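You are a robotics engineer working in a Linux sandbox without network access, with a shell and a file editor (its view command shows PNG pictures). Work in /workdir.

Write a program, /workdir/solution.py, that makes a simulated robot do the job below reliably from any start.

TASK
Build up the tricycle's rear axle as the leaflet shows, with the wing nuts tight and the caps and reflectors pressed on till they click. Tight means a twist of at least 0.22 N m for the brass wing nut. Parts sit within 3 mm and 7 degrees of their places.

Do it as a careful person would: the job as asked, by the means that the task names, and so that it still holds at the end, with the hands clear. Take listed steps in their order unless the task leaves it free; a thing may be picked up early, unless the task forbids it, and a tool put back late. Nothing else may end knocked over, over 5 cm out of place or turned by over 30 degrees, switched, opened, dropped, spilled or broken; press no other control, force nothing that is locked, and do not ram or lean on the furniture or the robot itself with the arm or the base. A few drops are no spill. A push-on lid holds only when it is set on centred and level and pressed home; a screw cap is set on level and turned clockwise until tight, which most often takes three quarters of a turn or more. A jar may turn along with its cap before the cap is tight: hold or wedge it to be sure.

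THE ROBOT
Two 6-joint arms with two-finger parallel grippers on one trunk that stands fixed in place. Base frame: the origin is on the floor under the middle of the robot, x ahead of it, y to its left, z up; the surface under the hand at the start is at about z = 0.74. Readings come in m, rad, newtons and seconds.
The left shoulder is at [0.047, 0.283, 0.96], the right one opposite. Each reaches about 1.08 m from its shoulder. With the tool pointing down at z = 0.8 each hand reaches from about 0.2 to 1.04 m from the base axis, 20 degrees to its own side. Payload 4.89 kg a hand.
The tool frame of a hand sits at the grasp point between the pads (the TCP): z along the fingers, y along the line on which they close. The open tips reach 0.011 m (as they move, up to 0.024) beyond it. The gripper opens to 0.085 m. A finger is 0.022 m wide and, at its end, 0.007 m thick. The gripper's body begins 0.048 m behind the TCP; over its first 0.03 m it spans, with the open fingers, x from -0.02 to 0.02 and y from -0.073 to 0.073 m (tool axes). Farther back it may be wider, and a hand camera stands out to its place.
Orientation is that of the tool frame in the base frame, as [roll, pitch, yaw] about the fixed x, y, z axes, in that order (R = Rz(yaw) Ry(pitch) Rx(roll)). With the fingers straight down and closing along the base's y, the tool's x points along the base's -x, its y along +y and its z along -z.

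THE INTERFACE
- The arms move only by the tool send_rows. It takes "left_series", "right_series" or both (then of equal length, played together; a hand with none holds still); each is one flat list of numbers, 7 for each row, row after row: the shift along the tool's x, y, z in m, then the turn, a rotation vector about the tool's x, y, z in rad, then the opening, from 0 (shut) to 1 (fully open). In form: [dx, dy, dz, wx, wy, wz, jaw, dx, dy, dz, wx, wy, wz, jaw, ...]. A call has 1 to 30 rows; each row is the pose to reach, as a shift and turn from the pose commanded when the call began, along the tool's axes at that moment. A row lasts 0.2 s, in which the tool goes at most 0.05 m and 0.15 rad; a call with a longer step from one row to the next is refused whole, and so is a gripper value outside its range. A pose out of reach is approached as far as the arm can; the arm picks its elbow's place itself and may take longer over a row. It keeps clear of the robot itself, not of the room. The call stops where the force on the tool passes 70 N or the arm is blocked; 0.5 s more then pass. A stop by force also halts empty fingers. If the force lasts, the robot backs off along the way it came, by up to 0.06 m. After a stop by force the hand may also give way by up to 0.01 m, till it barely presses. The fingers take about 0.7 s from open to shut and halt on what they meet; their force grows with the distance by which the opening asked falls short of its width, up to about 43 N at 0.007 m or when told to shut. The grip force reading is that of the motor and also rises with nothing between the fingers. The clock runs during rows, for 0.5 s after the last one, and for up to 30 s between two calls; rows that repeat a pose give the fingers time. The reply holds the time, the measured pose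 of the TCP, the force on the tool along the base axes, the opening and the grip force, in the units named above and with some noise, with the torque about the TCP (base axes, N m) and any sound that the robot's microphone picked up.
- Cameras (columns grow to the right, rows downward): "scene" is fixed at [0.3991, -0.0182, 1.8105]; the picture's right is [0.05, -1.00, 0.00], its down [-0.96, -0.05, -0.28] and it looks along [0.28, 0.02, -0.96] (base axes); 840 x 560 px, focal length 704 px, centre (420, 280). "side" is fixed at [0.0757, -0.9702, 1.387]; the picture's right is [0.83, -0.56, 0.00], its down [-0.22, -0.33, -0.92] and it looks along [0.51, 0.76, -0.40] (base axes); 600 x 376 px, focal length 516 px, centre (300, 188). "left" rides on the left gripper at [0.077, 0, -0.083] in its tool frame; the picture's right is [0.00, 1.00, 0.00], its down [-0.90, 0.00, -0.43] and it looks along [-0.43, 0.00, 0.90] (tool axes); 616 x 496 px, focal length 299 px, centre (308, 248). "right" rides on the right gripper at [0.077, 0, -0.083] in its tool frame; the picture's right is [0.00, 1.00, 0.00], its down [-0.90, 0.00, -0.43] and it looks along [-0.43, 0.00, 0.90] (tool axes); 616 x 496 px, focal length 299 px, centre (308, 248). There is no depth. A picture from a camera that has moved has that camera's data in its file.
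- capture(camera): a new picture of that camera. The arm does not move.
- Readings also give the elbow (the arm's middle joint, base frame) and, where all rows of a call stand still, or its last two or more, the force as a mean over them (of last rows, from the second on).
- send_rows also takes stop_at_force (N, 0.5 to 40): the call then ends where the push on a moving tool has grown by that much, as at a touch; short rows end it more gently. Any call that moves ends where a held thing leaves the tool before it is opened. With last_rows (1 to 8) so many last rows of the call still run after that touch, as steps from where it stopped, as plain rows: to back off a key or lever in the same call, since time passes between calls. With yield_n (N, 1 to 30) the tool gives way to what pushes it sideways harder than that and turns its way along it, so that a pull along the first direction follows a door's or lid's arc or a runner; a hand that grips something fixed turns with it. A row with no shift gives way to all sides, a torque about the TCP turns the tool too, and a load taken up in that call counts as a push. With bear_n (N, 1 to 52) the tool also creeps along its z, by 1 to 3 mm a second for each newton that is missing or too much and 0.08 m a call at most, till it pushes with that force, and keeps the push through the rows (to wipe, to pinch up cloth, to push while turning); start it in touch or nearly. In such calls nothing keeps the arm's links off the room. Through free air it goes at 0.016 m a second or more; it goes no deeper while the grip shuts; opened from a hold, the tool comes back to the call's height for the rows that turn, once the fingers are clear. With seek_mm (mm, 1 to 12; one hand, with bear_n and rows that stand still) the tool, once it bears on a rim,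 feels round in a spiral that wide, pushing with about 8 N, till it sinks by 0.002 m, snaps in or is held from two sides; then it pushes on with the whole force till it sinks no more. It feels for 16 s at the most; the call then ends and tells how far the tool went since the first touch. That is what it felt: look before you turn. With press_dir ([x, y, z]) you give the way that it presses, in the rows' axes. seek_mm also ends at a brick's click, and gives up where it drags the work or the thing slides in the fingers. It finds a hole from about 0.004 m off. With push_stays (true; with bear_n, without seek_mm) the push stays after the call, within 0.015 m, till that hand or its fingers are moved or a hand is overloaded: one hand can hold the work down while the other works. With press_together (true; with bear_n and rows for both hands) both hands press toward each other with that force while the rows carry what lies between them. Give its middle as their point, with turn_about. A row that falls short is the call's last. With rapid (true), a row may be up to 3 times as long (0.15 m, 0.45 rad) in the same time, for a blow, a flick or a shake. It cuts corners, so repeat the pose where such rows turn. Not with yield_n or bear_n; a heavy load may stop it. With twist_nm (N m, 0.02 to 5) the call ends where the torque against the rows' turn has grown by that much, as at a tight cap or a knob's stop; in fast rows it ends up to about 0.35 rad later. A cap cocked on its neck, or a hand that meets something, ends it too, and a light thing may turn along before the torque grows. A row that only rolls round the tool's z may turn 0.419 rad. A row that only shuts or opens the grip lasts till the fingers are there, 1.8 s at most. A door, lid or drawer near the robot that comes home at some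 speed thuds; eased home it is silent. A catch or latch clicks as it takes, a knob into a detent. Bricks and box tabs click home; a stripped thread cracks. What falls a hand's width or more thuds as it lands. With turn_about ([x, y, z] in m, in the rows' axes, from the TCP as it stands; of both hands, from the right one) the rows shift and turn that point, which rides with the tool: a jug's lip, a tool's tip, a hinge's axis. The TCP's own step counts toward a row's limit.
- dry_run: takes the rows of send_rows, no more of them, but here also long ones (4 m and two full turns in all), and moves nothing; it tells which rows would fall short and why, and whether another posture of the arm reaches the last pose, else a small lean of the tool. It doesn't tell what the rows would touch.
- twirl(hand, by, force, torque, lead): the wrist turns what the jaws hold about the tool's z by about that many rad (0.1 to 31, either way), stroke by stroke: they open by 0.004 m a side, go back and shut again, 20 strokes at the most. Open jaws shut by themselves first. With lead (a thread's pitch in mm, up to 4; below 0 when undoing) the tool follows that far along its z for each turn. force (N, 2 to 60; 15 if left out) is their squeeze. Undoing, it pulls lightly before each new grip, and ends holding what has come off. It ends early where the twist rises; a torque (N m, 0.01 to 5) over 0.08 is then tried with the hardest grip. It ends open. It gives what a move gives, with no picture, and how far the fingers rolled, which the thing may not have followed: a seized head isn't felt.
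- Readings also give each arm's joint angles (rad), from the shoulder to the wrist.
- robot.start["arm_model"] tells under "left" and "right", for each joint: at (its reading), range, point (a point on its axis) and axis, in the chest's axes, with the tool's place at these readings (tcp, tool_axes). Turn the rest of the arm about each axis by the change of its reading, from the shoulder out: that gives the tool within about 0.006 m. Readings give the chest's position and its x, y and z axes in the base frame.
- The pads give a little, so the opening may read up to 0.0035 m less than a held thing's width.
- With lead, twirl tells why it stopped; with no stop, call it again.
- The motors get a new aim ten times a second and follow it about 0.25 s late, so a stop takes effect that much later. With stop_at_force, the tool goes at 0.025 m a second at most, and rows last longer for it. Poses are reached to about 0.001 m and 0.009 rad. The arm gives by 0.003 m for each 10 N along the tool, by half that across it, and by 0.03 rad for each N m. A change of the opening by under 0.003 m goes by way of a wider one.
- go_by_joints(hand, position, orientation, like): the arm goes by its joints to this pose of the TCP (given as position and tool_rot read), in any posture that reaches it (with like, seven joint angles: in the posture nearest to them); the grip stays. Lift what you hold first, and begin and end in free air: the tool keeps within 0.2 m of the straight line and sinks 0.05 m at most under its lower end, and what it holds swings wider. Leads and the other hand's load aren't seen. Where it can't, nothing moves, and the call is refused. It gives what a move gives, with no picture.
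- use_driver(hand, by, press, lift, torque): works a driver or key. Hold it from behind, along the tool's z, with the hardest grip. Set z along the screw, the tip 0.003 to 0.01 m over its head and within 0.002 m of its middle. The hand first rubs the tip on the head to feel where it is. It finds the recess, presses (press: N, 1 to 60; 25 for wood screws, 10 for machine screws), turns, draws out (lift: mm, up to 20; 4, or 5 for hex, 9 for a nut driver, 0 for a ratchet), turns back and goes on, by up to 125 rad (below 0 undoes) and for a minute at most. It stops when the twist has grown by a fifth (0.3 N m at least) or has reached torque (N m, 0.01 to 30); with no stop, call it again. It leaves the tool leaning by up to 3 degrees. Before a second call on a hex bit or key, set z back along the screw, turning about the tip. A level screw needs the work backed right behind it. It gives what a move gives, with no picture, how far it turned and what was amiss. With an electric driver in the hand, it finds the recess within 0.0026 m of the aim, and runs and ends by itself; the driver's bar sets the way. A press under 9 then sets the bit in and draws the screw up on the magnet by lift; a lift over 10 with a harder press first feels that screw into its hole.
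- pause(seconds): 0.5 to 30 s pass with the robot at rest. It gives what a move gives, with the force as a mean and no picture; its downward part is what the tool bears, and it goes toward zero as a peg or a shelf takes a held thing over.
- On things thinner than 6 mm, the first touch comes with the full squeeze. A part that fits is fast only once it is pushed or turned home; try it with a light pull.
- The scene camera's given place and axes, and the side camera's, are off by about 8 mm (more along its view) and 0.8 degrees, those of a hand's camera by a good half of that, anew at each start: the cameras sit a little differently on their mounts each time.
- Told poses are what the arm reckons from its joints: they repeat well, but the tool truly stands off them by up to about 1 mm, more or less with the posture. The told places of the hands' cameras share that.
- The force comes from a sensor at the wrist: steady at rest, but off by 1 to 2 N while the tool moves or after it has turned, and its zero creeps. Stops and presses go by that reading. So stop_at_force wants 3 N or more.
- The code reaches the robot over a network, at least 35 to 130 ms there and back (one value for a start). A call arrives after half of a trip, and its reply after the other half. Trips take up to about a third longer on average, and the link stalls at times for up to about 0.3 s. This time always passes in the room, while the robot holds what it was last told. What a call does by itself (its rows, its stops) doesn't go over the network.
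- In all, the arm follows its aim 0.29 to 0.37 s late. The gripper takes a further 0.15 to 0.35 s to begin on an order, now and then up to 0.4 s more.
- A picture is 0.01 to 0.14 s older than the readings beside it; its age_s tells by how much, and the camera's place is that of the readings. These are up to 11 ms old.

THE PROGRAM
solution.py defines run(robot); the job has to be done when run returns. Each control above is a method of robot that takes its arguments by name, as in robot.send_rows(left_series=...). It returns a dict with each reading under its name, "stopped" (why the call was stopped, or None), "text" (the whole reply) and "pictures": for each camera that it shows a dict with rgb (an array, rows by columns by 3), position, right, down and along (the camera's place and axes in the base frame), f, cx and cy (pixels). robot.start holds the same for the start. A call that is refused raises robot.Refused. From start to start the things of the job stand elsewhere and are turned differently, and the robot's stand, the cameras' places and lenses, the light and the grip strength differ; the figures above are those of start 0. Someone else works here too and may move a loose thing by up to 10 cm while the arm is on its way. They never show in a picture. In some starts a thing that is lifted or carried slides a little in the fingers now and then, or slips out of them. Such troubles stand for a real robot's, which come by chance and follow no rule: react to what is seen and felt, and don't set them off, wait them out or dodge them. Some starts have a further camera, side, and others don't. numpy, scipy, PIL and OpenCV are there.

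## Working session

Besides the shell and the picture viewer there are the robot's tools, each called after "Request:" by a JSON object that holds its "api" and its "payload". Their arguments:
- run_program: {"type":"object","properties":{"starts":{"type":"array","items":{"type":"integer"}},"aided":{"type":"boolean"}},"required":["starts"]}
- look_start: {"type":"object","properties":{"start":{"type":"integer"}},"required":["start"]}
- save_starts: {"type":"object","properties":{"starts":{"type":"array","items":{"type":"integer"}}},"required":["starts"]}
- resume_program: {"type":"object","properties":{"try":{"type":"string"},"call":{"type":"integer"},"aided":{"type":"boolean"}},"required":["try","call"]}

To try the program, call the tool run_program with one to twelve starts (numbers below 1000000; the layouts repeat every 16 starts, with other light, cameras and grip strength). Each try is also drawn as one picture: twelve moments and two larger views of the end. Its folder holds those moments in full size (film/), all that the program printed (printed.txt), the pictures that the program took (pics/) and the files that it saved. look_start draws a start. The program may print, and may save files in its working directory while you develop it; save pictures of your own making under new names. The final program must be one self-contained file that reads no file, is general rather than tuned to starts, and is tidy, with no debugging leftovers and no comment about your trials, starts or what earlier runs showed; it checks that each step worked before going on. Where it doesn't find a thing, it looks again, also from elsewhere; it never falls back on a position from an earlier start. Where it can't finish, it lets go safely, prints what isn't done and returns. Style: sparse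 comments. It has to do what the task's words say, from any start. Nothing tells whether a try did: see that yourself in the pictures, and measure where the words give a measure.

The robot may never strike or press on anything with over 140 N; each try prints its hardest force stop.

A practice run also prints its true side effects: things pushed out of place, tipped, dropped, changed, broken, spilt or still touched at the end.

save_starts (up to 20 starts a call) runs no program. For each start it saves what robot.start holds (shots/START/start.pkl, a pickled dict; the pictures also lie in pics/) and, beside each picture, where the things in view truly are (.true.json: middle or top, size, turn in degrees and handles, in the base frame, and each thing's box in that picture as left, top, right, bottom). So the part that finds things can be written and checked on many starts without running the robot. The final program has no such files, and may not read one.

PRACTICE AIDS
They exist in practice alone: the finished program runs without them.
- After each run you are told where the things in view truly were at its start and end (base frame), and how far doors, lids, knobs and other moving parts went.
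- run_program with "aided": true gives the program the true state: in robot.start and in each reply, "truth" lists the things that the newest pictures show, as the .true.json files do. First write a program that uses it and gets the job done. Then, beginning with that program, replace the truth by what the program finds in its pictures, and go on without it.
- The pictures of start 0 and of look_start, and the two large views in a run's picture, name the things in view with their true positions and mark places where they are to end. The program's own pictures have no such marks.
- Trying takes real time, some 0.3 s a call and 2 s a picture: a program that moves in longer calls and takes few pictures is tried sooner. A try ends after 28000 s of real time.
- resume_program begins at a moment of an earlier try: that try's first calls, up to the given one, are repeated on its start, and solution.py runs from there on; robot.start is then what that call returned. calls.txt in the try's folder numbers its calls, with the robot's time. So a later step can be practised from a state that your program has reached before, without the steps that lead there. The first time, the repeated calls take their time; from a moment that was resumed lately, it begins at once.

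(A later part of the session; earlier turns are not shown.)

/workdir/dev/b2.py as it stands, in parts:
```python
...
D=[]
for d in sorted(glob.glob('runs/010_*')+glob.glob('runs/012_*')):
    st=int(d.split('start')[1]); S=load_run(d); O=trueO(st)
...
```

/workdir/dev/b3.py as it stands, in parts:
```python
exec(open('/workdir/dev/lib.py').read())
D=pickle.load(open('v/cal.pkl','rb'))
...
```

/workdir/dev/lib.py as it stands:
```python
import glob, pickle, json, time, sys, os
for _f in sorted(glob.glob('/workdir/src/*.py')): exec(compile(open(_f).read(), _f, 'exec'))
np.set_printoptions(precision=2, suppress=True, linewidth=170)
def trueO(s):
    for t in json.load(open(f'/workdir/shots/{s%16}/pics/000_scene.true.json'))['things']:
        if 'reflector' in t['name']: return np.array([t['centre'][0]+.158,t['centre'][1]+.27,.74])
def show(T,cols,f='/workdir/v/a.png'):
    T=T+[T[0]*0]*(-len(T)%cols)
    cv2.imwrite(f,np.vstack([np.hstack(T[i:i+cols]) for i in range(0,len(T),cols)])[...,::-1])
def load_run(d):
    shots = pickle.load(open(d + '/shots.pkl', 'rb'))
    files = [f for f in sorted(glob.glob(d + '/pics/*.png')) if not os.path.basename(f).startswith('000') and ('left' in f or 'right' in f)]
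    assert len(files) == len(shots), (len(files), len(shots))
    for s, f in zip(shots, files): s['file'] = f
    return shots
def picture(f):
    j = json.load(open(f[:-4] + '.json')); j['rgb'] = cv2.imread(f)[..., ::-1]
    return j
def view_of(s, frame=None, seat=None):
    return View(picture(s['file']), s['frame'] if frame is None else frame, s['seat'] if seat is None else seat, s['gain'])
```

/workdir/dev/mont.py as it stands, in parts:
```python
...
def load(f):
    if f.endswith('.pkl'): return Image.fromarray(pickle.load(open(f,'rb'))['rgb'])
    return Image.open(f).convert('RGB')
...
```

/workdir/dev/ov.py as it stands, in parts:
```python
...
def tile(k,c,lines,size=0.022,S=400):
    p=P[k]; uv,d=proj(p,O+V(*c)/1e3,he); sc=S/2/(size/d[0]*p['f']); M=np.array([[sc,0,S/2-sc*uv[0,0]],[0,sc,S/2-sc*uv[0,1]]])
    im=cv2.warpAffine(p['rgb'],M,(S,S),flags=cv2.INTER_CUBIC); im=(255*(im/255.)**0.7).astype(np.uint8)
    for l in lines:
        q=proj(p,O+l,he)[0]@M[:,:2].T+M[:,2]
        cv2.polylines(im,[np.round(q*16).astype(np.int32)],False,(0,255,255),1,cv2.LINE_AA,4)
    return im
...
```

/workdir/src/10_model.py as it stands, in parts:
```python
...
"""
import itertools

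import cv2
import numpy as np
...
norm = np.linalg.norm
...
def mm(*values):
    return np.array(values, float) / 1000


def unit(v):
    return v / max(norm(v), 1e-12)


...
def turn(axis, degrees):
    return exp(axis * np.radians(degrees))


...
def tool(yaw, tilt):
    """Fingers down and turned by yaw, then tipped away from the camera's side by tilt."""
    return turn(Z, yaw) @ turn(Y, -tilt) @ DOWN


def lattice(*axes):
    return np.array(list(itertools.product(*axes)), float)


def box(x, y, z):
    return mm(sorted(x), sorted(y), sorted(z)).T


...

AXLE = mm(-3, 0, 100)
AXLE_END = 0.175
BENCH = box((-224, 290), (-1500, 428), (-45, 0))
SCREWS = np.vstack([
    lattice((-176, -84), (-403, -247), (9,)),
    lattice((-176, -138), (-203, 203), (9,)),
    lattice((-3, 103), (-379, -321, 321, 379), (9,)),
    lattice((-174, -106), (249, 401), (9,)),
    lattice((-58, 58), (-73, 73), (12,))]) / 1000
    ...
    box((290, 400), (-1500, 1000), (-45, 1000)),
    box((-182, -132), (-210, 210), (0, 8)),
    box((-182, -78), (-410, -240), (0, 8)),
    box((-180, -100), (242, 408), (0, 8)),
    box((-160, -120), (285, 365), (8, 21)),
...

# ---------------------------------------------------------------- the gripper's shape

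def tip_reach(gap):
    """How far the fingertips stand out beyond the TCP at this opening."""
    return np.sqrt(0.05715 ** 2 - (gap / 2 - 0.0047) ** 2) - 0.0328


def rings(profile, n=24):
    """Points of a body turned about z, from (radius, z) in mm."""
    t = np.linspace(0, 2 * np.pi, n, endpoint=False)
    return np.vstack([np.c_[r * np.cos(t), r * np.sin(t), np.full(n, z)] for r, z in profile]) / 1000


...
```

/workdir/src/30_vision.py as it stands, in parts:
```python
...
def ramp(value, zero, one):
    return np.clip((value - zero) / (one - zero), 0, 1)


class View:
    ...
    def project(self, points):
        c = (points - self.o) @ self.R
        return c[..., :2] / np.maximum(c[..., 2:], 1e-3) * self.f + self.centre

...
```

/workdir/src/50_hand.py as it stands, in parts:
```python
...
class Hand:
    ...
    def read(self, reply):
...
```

View /workdir/v/a.png

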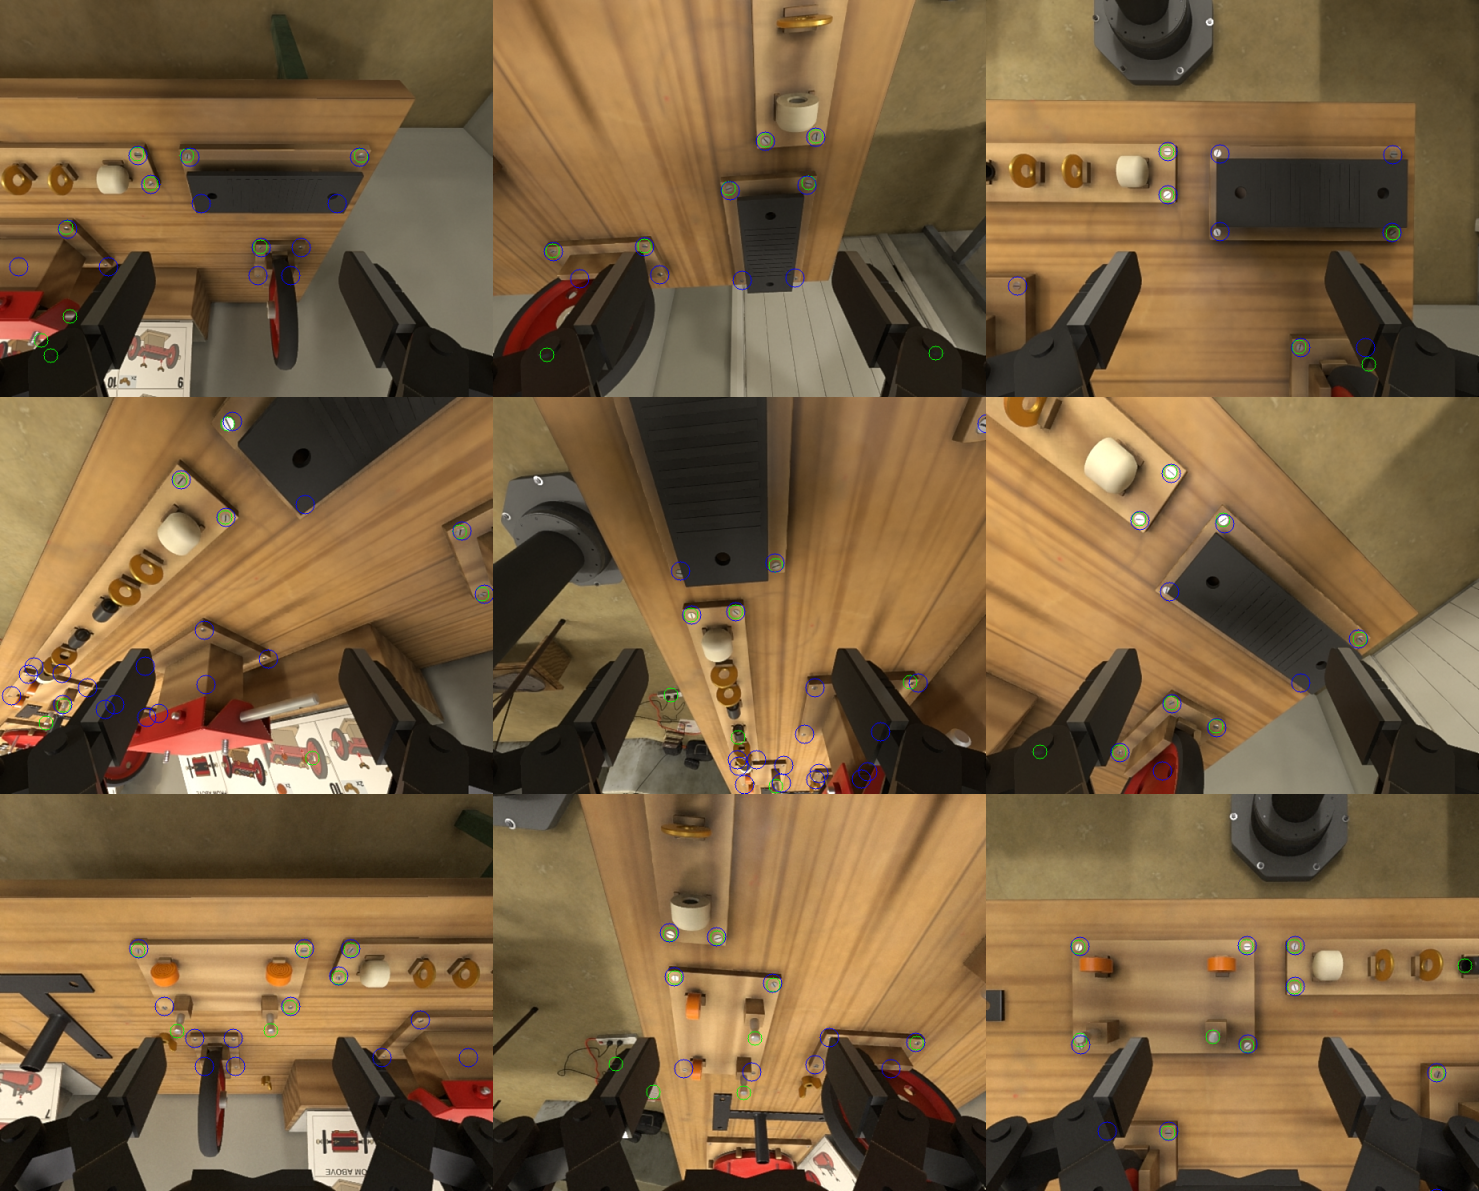

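```bash
cd /workdir && python - <<'EOF'
s=open('src/10_model.py').read()
s=s.replace("lattice((-176, -84), (-403, -247), (9,)),","[(-176, -403, 9), (-176, -247, 9), (-84, -247, 9)],").replace("lattice((-174, -106), (249, 401), (9,))","lattice((-175, -105), (247, 403), (9,))").replace("box((-180, -100), (242, 408), (0, 8))","box((-182, -98), (240, 410), (0, 8))").replace("box((-182, -132), (-210, 210), (0, 8))","box((-183, -131), (-210, 210), (0, 8))").replace("box((-182, -78), (-410, -240), (0, 8))","box((-183, -77), (-410, -240), (0, 8))")
open('src/10_model.py','w').write(s)
EOF
cat >> dev/lib.py <<'EOF'
SECOND = [(-204,-14),(-30,-228),(-15,-420),(-130,-150),(-59,-130),(-78,-166),(-40,-267),(175,-259),(-12,-180),(-185,-427),(-215,-380),(-197,-451),(26,-430),(-76,-185),(-94,-146),(-41,-220)]
FIRST = [(21,-188),(19,-155),(178,-261),(-81,-145),(-214,-304),(54,-209),(-97,-214),(-178,-434),(-70,-428),(-151,-231),(154,-280),(18,-425),(-111,-442),(-48,-126),(-63,-198),(-143,-327)]
def crop(im,uv,r,out=200,interp=cv2.INTER_LINEAR):
    s=out/(2*r); return cv2.warpAffine(np.ascontiguousarray(im),np.array([[s,0,-(uv[0]-r)*s],[0,s,-(uv[1]-r)*s]]),(out,out),flags=interp)
EOF
cat > dev/n1.py <<'EOF'
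exec(open('/workdir/dev/lib.py').read())
T=[]
for d in sorted(glob.glob('runs/012_*')):
    st=int(d.split('start')[1]); S=load_run(d)
    for s in S:
        if s['tag'].startswith('nut'):
            v=view_of(s); c=mm(*(FIRST,SECOND)[int(s['tag'][3])][st%16],10)
            t=crop(v.raw.astype(np.uint8),v.project(c),0.042*v.f/norm(c-v.o),128); cv2.putText(t,str(st),(2,12),0,.4,(255,255,255)); T.append(t)
show(T,12)
EOF
python dev/n1.py
```

```text
(no output)
```

View /workdir/v/a.png

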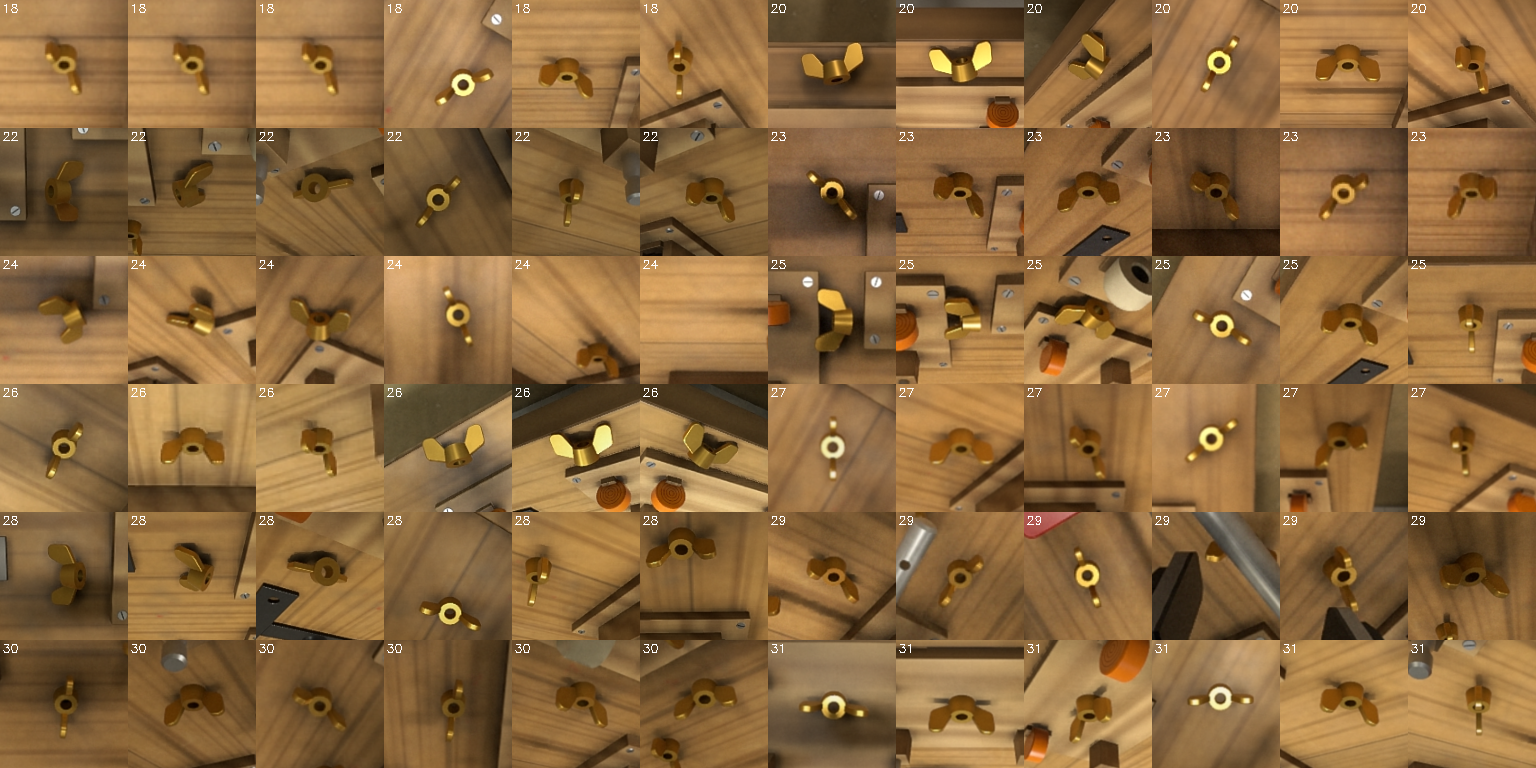

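```bash
cd /workdir && cat > dev/n2.py <<'EOF'
exec(open('/workdir/dev/lib.py').read())
T=[]
for st in (20,22,23,27):
    S=load_run(f'runs/012_start{st}'); A=[];B=[];C=[]
    for s in S:
        if s['tag'].startswith('nut'):
            v=view_of(s); c=mm(*(FIRST,SECOND)[int(s['tag'][3])][st%16],10)
            f=lambda im:crop(im,v.project(c),0.036*v.f/norm(c-v.o),128)
            cm=lambda m,a,b:cv2.applyColorMap((ramp(m,a,b)*255).astype(np.uint8),cv2.COLORMAP_TURBO)[...,::-1]
            A.append(f(cm(v.blue,0,1))); B.append(f(cm(v.green,0.5,1.1)))
    T+=A+B
bar=cv2.applyColorMap(np.tile((np.arange(1536)//(1536/10)*25.5+12).astype(np.uint8),(16,1)),cv2.COLORMAP_TURBO)
show(T,12); cv2.imwrite('v/a.png',np.vstack([cv2.imread('v/a.png'),bar]))
EOF
python dev/n2.py
```

```text
(no output)
```

View /workdir/v/a.png

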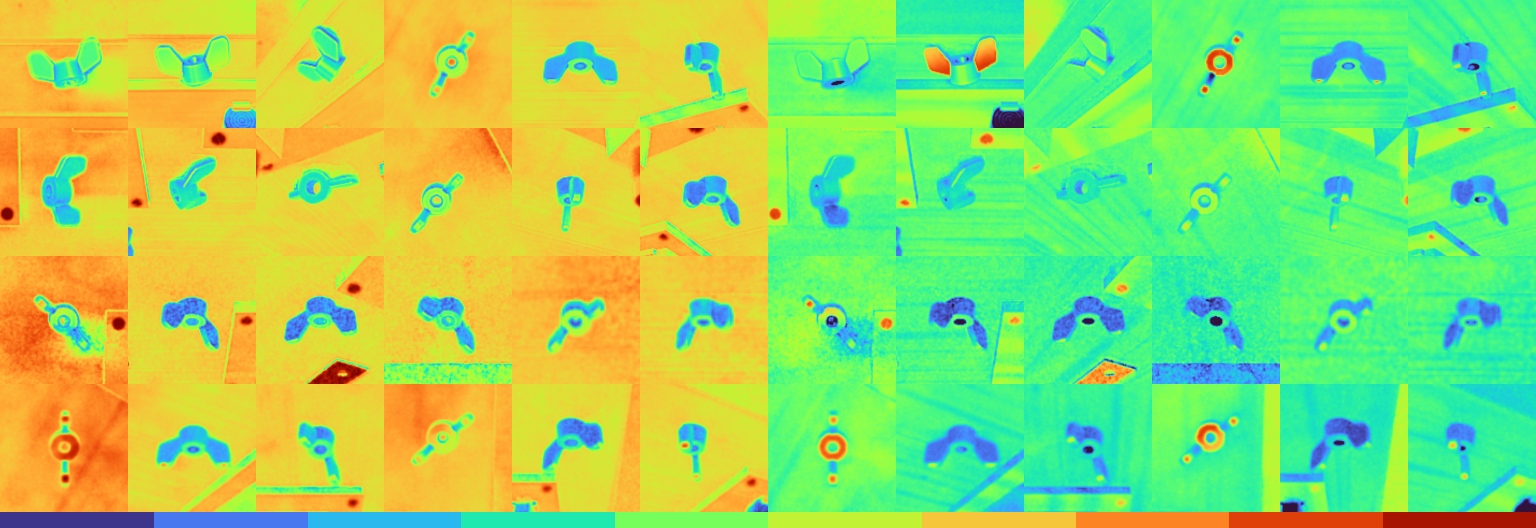

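```bash
cd /workdir && python - <<'EOF'
s=open('src/10_model.py').read()
s=s.replace("import itertools\n","import itertools\nfrom collections import namedtuple\n")
s=s.replace('''def lattice(*axes):''','''class Pose(namedtuple('Pose', 'p R')):
    def __matmul__(self, other):
        return Pose(self.p + self.R @ other.p, self.R @ other.R)

    def __invert__(self):
        return Pose(-self.R.T @ self.p, self.R.T)

    def __call__(self, points):
        return points @ self.R.T + self.p

    @property
    def z(self):
        return self.R[:, 2]

    def shifted(self, shift):
        return Pose(self.p + shift, self.R)

    def spun(self, degrees):
        return Pose(self.p, self.R @ turn(Z, degrees))


def facing(p, z):
    """The pose with this z axis and a level y axis."""
    y = unit(np.cross(Z, z) if abs(z[2]) < 0.999 else np.cross(z, X))
    return Pose(p, np.c_[np.cross(y, z), y, z])


def lattice(*axes):''')
s=s.replace('''AXLE = mm(-3, 0, 100)
AXLE_END = 0.175
''','')
s=s.replace('''# ---------------------------------------------------------------- the gripper's shape
''','''def hidden(eye, points, boxes):
    """Whether a box stands between the eye and each point."""
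    ray = (points - eye + 1e-9).astype(np.float32)
    blocked = np.zeros(len(points), bool)
    for low, high in np.asarray(boxes - eye, np.float32):
        a, b = low / ray, high / ray
        enter, leave = np.minimum(a, b).max(1), np.maximum(a, b).min(1)
        blocked |= (enter < np.minimum(leave, 1)) & (leave > 0)
    return blocked


# ---------------------------------------------------------------- the gripper's shape
''')
open('src/10_model.py','w').write(s)
EOF
cat > dev/p1.py <<'EOF'
exec(open('/workdir/dev/lib.py').read())
T=[]
for f in ['006_start0/spacer-1','006_start0/washer-1','006_start0/wheel-1','007_start0/pin-1','007_start0/cap-1','007_start0/tread','007_start0/refl-1','008_start0/nut']:
    for k in (1,4):
        try: p=pickle.load(open(f'runs/{f}_{k}.pkl','rb'))
        except Exception: p=pickle.load(open(f'runs/{f}_3.pkl','rb'))
        big='wheel' in f or 'tread' in f
        T.append(crop(p['rgb'],(308,250 if big else 290),240 if big else 90,300))
show(T,4)
EOF
python dev/p1.py
```

```text
(no output)
```

View /workdir/v/a.png

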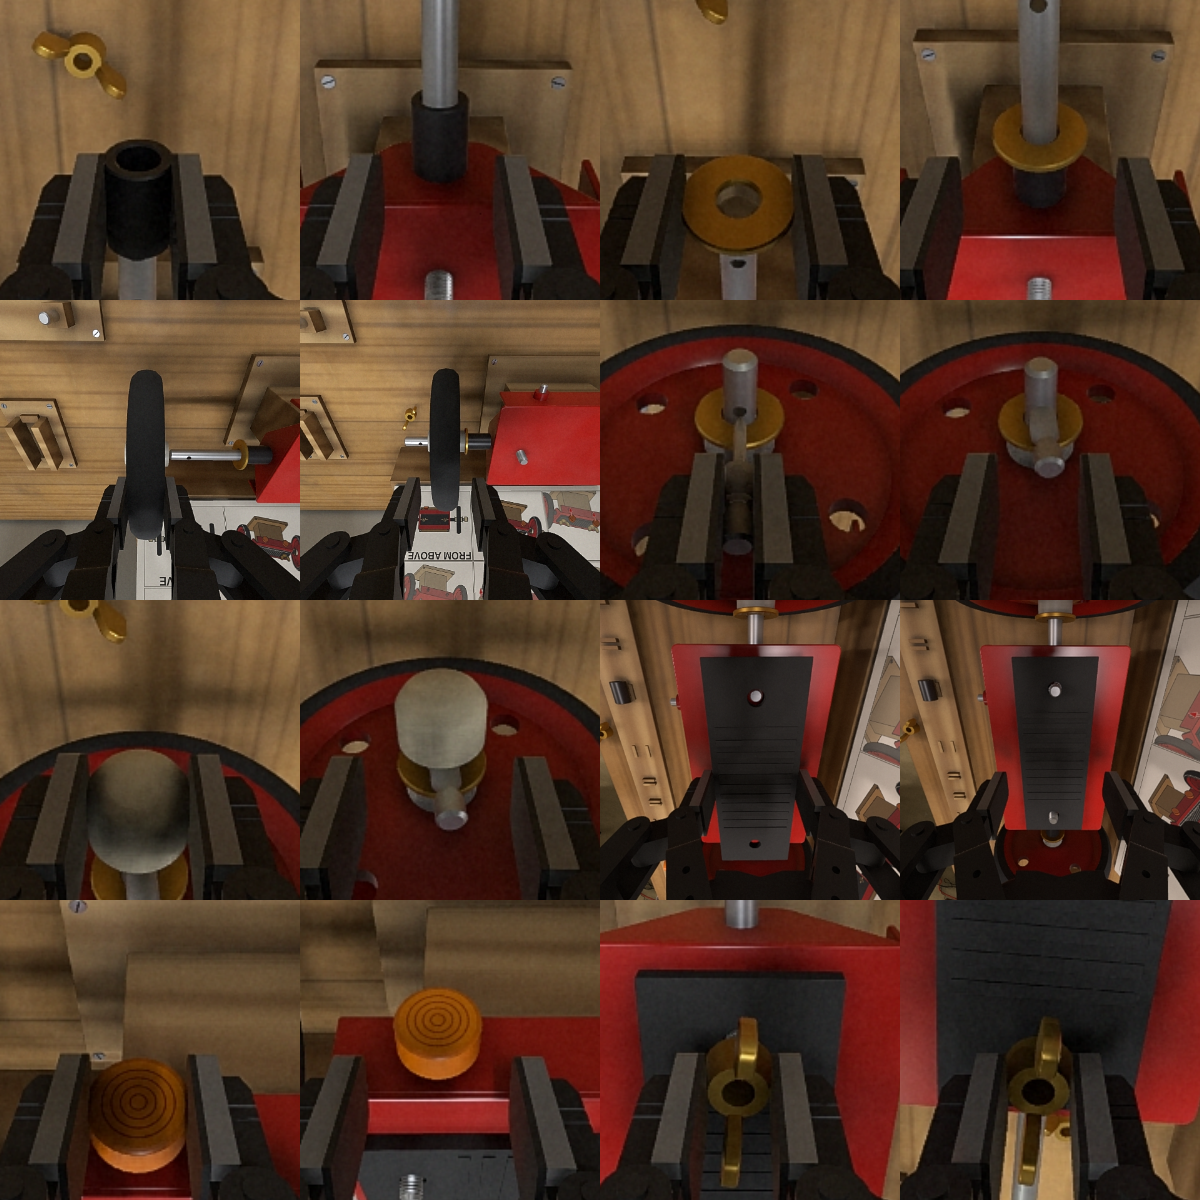

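```bash
cd /workdir && cat > src/20_parts.py <<'EOF'


# ---------------------------------------------------------------- the parts
# A part's z is its axis and points the way it would come off the tricycle.

Grip = namedtuple('Grip', 'R places costs width')


def round_grips(width, low, high, best, spins=(0,), slants=range(-180, 180, 15)):
    """Tool poses that pinch the stretch low..high of the axis, with the fingers slanted to it."""
    width, line = width / 1000, np.outer(np.linspace(low, high, 9) / 1000, Z)
    tip = tip_reach(width)
    middles = lattice((-8, -3, 0, 3, 8), (0,), (2, -1, -2.5, -4.5, -8)) / 1000 + tip * Z
    grips = []
    for spin, slant in itertools.product(spins, slants):
        R = turn(Z, spin) @ tool(0, slant)
        places = line[4] - middles @ R.T
        on_pad = (line - places[:, None]) @ R
        inside = np.minimum(0.011 - abs(on_pad[..., 0]), tip - on_pad[..., 2])
        hold = np.sqrt(np.clip(inside / 0.004, 0, 1)).mean(1)
        costs = 4 * (1 - hold) + 30 * abs(middles[:, 0]) + min(abs(slant - best), 15 + abs(slant + best)) / 40
        grips.append(Grip(R, places[hold > 0.25], costs[hold > 0.25], width))
    return grips


def edge_grips(width, orientations, middle):
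    return [Grip(R, -(R @ middle)[None], np.zeros(1), width / 1000) for R in orientations]


def wing(side):
    outline = ((7.5, 3), (19, 7.2), (20.4, 9.4), (20.4, 19.3), (18.8, 21.9), (15.5, 22.4), (12.3, 20.8), (6.5, 10.7))
    return np.array([(side * r, y, z) for r, z in outline for y in (-2, 2)]) / 1000


class Shape:
    """pieces: convex point sets; spins: turns about z that leave it the same; bore: radius, from, to."""

    def __init__(self, name, colour, pieces, grips, spins=range(0, 360, 15), reversible=False, bore=None, cells=None):
        self.name, self.colour, self.pieces, self.grips = name, colour, pieces, grips
        self.spins, self.reversible, self.cells = spins, reversible, cells or pieces
        self.bore = [rings([(bore[0], z)]) for z in bore[1:]] if bore else []
        self.points = np.vstack(pieces)
        self.middle = (self.points.min(0) + self.points.max(0)) / 2
        self.radius = norm(self.points - self.middle, axis=1).max()

    def boxes(self, pose):
        return [np.array([cell.min(0), cell.max(0)]) for cell in map(pose, self.cells)]


TYRE = [(52, -11), (64, -11), (69, -8), (71.5, -3), (71.5, 3), (69, 8), (64, 11), (52, 11)]
HUB = rings([(12, -19), (12, 19)])
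SPACER = Shape('spacer', 'black', [rings([(8.5, -12), (8.5, 12)])], round_grips(17, -12, 12, -90), reversible=True)
WASHER = Shape('washer', 'brass', [rings([(14, -1.25), (14, 1.25)])], round_grips(28, -1.2, 1.2, -75),
               reversible=True, bore=(5.85, -1.25, 1.25))
WHEEL = Shape('wheel', 'wheel', [rings(TYRE)],
              edge_grips(22, [turn(X, 90) @ turn(Z, a) for a in (0, 180)], mm(0, 0, 75)), reversible=True,
              cells=[HUB, rings([(52, -4), (52, 4)])]
              + [rings(TYRE).reshape(-1, 24, 3)[:, [k - 2, k - 1, k]].reshape(-1, 3) for k in range(0, 24, 2)])
PIN = Shape('linch pin', 'steel', [rings([(4.5, -2), (4.5, 20.5)]), rings([(2, -20.5), (2, -2)])],
            round_grips(9, -1, 20, 15))
CAP = Shape('cap', 'cream', [rings([(13, -9.5), (13, 6), (11.5, 8.5), (8, 9.5)])], round_grips(26, -9, 6, -75))
TREAD = Shape('tread', 'black', [lattice((-78, 78), (-28, 28), (-3, 3)) / 1000],
              round_grips(56, -3, 3, 0, (0, 180), range(-45, 46, 15)), (0, 180),
              cells=[lattice((x, x + 26), (-28, 0, 28), (-3, 3)) / 1000 for x in range(-78, 78, 26)])
REFLECTOR = Shape('reflector', 'orange', [rings([(12.5, -5.5), (12.5, 4.5), (11, 5.5)])], round_grips(25, -5, 4, -60))
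NUT = Shape('wing nut', 'brass', [rings([(8.5, 0), (7.2, 10.7)]), wing(1), wing(-1)],
            round_grips(17, 0, 10.5, 0, slants=range(-60, 61, 15)) + round_grips(40.8, 9.5, 19.5, 0, (90,)),
            (0, 180), bore=(4, 0, 10.7))


class Part:
    """A part, the place it is kept in, its place on the tricycle, and how far it slides on to get there."""

    def __init__(self, shape, side, store, home, run):
        self.shape, self.side, self.store, self.home, self.run = shape, side, store, home, run / 1000
        self.name = f"{'left' if side > 0 else 'right'} {shape.name}"
        self.pose, self.done = store, False


def leaflet():
    def on_axle(shape, s, store, y, run):
        return Part(shape, s, facing(mm(*store) * [1, s, 1], s * Y), facing(mm(-3, s * y, 100), s * Y), run)

    steps = [
        lambda s: on_axle(SPACER, s, (-157, 40, 17.2), 97, 90),
        lambda s: on_axle(WASHER, s, (-157, 90, 22.5), 110.5, 66),
        lambda s: on_axle(WHEEL, s, (50, 350, 80), 131, 63),
        lambda s: on_axle(WASHER, s, (-157, 130, 22.5), 151.3, 25),
        lambda s: Part(PIN, s, facing(mm(-100, 50 * s - 325, 32), Z), facing(mm(-3, s * 158, 106.5), Z), 19),
        lambda s: on_axle(CAP, s, (-157, 179.5, 21.5), 173, 11.5),
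        lambda s: Part(TREAD, s, facing(mm(-140, 325, 24), Z).spun(90), facing(mm(-3, 0, 121), Z).spun(90), 13.4),
        lambda s: Part(NUT, s, None, facing(mm(-3, s * 58, 124), Z), 7.4),
        lambda s: Part(REFLECTOR, s, facing(mm(-158, 55 * s - 325, 21), -X), facing(mm(-65, s * 48, 102), -X), 5.5)]
    parts = [step(s) for k, step in enumerate(steps) for s in ((1, -1) if k % 2 else (-1, 1))]
    return [part for part in parts if part.shape is not TREAD or part.side > 0]
EOF
grep -h -A3 -E "refl|enter|press|TRUE" runs/007_start0/printed.txt | grep -v err | cut -c1-170 | tail -48; grep -E "home|centre|TRUE" runs/006_start0/printed.txt | cut -c1-140 | tail -22
```

```text
enter      t=292.7 pos [ -0.4     0.297 -20.101] f [-0.3  0.4  1.2] gap 0.0083 42.8 ['stopped in row 13 (right hand): TOUCH']
pin1
grip       t=311.6 pos [-0.3    -0.2776 -0.7357] f [-0.3 -0.6  0.9] gap 0.0083 42.9 []
--
enter      t=325.9 pos [  0.       0.1578 -19.7448] f [-0.3  0.5  0.4] gap 0.0083 43.6 ['stopped in row 13 (left hand): TOUCH']
   TRUE linch pin [-0.003  0.158  0.106] -90.0 4
   TRUE linch pin [-0.004 -0.158  0.106] -90.0 6
cap -1
grip       t=341.8 pos [ 0.3    -0.3918  0.0991] f [0.2 0.  0.4] gap 0.0253 43.1 []
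--
enter      t=354.9 pos [0.7    6.6277 0.15  ] f [-0.4 -0.3 -0.2] gap 0.0253 42.9 []
home       t=356.4 pos [ 0.3    11.5277 -0.35  ] f [-0.6  2.2 -1. ] gap 0.0253 42.1 ['heard: snap', 'stopped in row 4 (right hand): TOUCH']
   centre [-0.0028 -0.173   0.0996]
press      t=359.1 pos [ 0.2    12.7277 -0.15  ] f [ -6.6 -28.8  -1.9] gap 0.0253 43.1 []
   centre [-0.0029 -0.1722  0.0997]
relax      t=359.9 pos [ 0.1    12.7277 -0.15  ] f [ -5.6 -18.9  -2.2] gap 0.0253 43.0 []
cap 1
--
enter      t=389.7 pos [-0.6    -5.8435 -0.0211] f [ 0.6 -0.7  0.7] gap 0.0253 43.1 []
home       t=391.2 pos [ -0.2    -11.5435  -0.4211] f [ 0.4 -2.1 -0.9] gap 0.0253 42.8 ['heard: snap', 'stopped in row 4 (left hand): TOUCH']
   centre [-0.0031  0.173   0.0995]
press      t=393.9 pos [ -0.1    -12.8435  -0.1211] f [-1.4 29.9 -1.7] gap 0.0253 42.9 []
   centre [-0.0031  0.1723  0.0997]
relax      t=394.8 pos [ -0.1    -12.8435  -0.1211] f [ 0.2 18.4 -2.4] gap 0.0253 43.3 []
   TRUE axle cap [-0.003  0.173  0.1  ] 0.0 90
   TRUE axle cap [-0.003 -0.173  0.1  ] 0.0 90
tread
grip       t=410.7 pos [ 0.1    -0.4    -0.1846] f [ 0.6  1.1 -0.7] gap 0.056 42.6 []
--
enter      t=424.0 pos [  0.1      0.2482 -12.0985] f [ 0.7 -0.2  1.2] gap 0.056 42.4 ['stopped in row 11 (left hand): TOUCH']
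   TRUE rubber tread [-0.003  0.     0.121] -90.0 0
refl-1
grip       t=441.7 pos [-0.4224 -0.5    -0.3357] f [-2.7 -1.   0.5] gap 0.0243 43.1 []
lift       t=443.9 pos [-0.6224 -0.5    29.7643] f [-3.  -0.6  0.2] gap 0.0243 43.1 []
--
enter      t=454.0 pos [0.2059 0.3    0.6067] f [-0.6  0.  -0.3] gap 0.0243 42.7 ['stopped in row 6 (right hand): TOUCH']
press      t=456.7 pos [ 7.1059 -0.3    -1.3933] f [-29.1  -5.5   1.5] gap 0.0243 43.0 ['heard: snap']
relax      t=457.7 pos [ 7.1059 -0.4    -1.4933] f [-15.6  -2.4   0.7] gap 0.0243 42.4 []
refl1
grip       t=476.6 pos [ 0.0776 -0.2    -0.2357] f [ 2.2 -5.4  0.9] gap 0.0243 42.8 []
lift       t=478.8 pos [ 0.0776  0.1    30.6643] f [ 0.6 -5.4  0.5] gap 0.0243 43.1 []
--
enter      t=488.7 pos [ 0.4051 -0.6     0.7028] f [-0.9 -0.2 -0.4] gap 0.0243 42.2 ['stopped in row 5 (left hand): TOUCH']
press      t=491.4 pos [ 8.1051 -0.4    -1.6972] f [-29.7   4.6  -0.2] gap 0.0243 42.9 ['heard: snap']
relax      t=492.6 pos [ 7.9051 -0.4    -1.7972] f [-15.4   1.8  -2.2] gap 0.0243 42.3 []
   TRUE tail reflector [-0.065  0.048  0.102] -90.0 90
   TRUE tail reflector [-0.065 -0.048  0.102] -90.0 90
home       t=96.7 pos [-0.3    65.6326 -0.0888] f [ 0.5 -1.7 -0.5] gap 0.0272 42.7 ["stopped in row 17 (right hand): the force on the tool c
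   centre [-0.0032 -0.1104  0.0999]
home       t=132.3 pos [  0.5    -73.9671  -0.3793] f [-1.1  0.3 -0.4] gap 0.0272 43.2 []
   centre [-0.0024  0.102   0.0996]
   TRUE axle washer [-0.003  0.102  0.1  ] 0.0 90
   TRUE axle washer [-0.157  0.13   0.023] 0.0 90
   TRUE axle washer [-0.003 -0.111  0.1  ] 0.0 90
   TRUE axle washer [-0.157 -0.13   0.023] 0.0 90
home       t=165.2 pos [ 0.1004 63.5     0.2527] f [-0.1 -0.8 -2.8] gap 0.0221 43.2 ["stopped in row 17 (right hand): the force on the tool 
   centre [-0.0027 -0.1307  0.1003]
home       t=198.2 pos [  0.0566 -71.9     -0.0848] f [-0.1  0.5 -3.4] gap 0.0221 42.9 []
   centre [-0.0032  0.1225  0.0998]
   TRUE repainted wheel [-0.003  0.123  0.099] 0.0 90
   TRUE repainted wheel [-0.003 -0.131  0.1  ] 0.0 90
home       t=230.8 pos [-0.2    25.4448 -0.2225] f [ 0.3 -1.   0.2] gap 0.0272 42.7 ["stopped in row 7 (right hand): the force on the tool c
   centre [-0.0033 -0.1507  0.0997]
home       t=263.9 pos [  0.2    -32.8314  -0.1885] f [-1.   1.1  0.4] gap 0.0272 43.2 []
   centre [-0.0027  0.1432  0.0998]
   TRUE axle washer [-0.003  0.102  0.1  ] 0.0 90
   TRUE axle washer [-0.003  0.142  0.1  ] 0.0 90
   TRUE axle washer [-0.003 -0.111  0.1  ] 0.0 90
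   TRUE axle washer [-0.003 -0.151  0.1  ] 0.0 90
```

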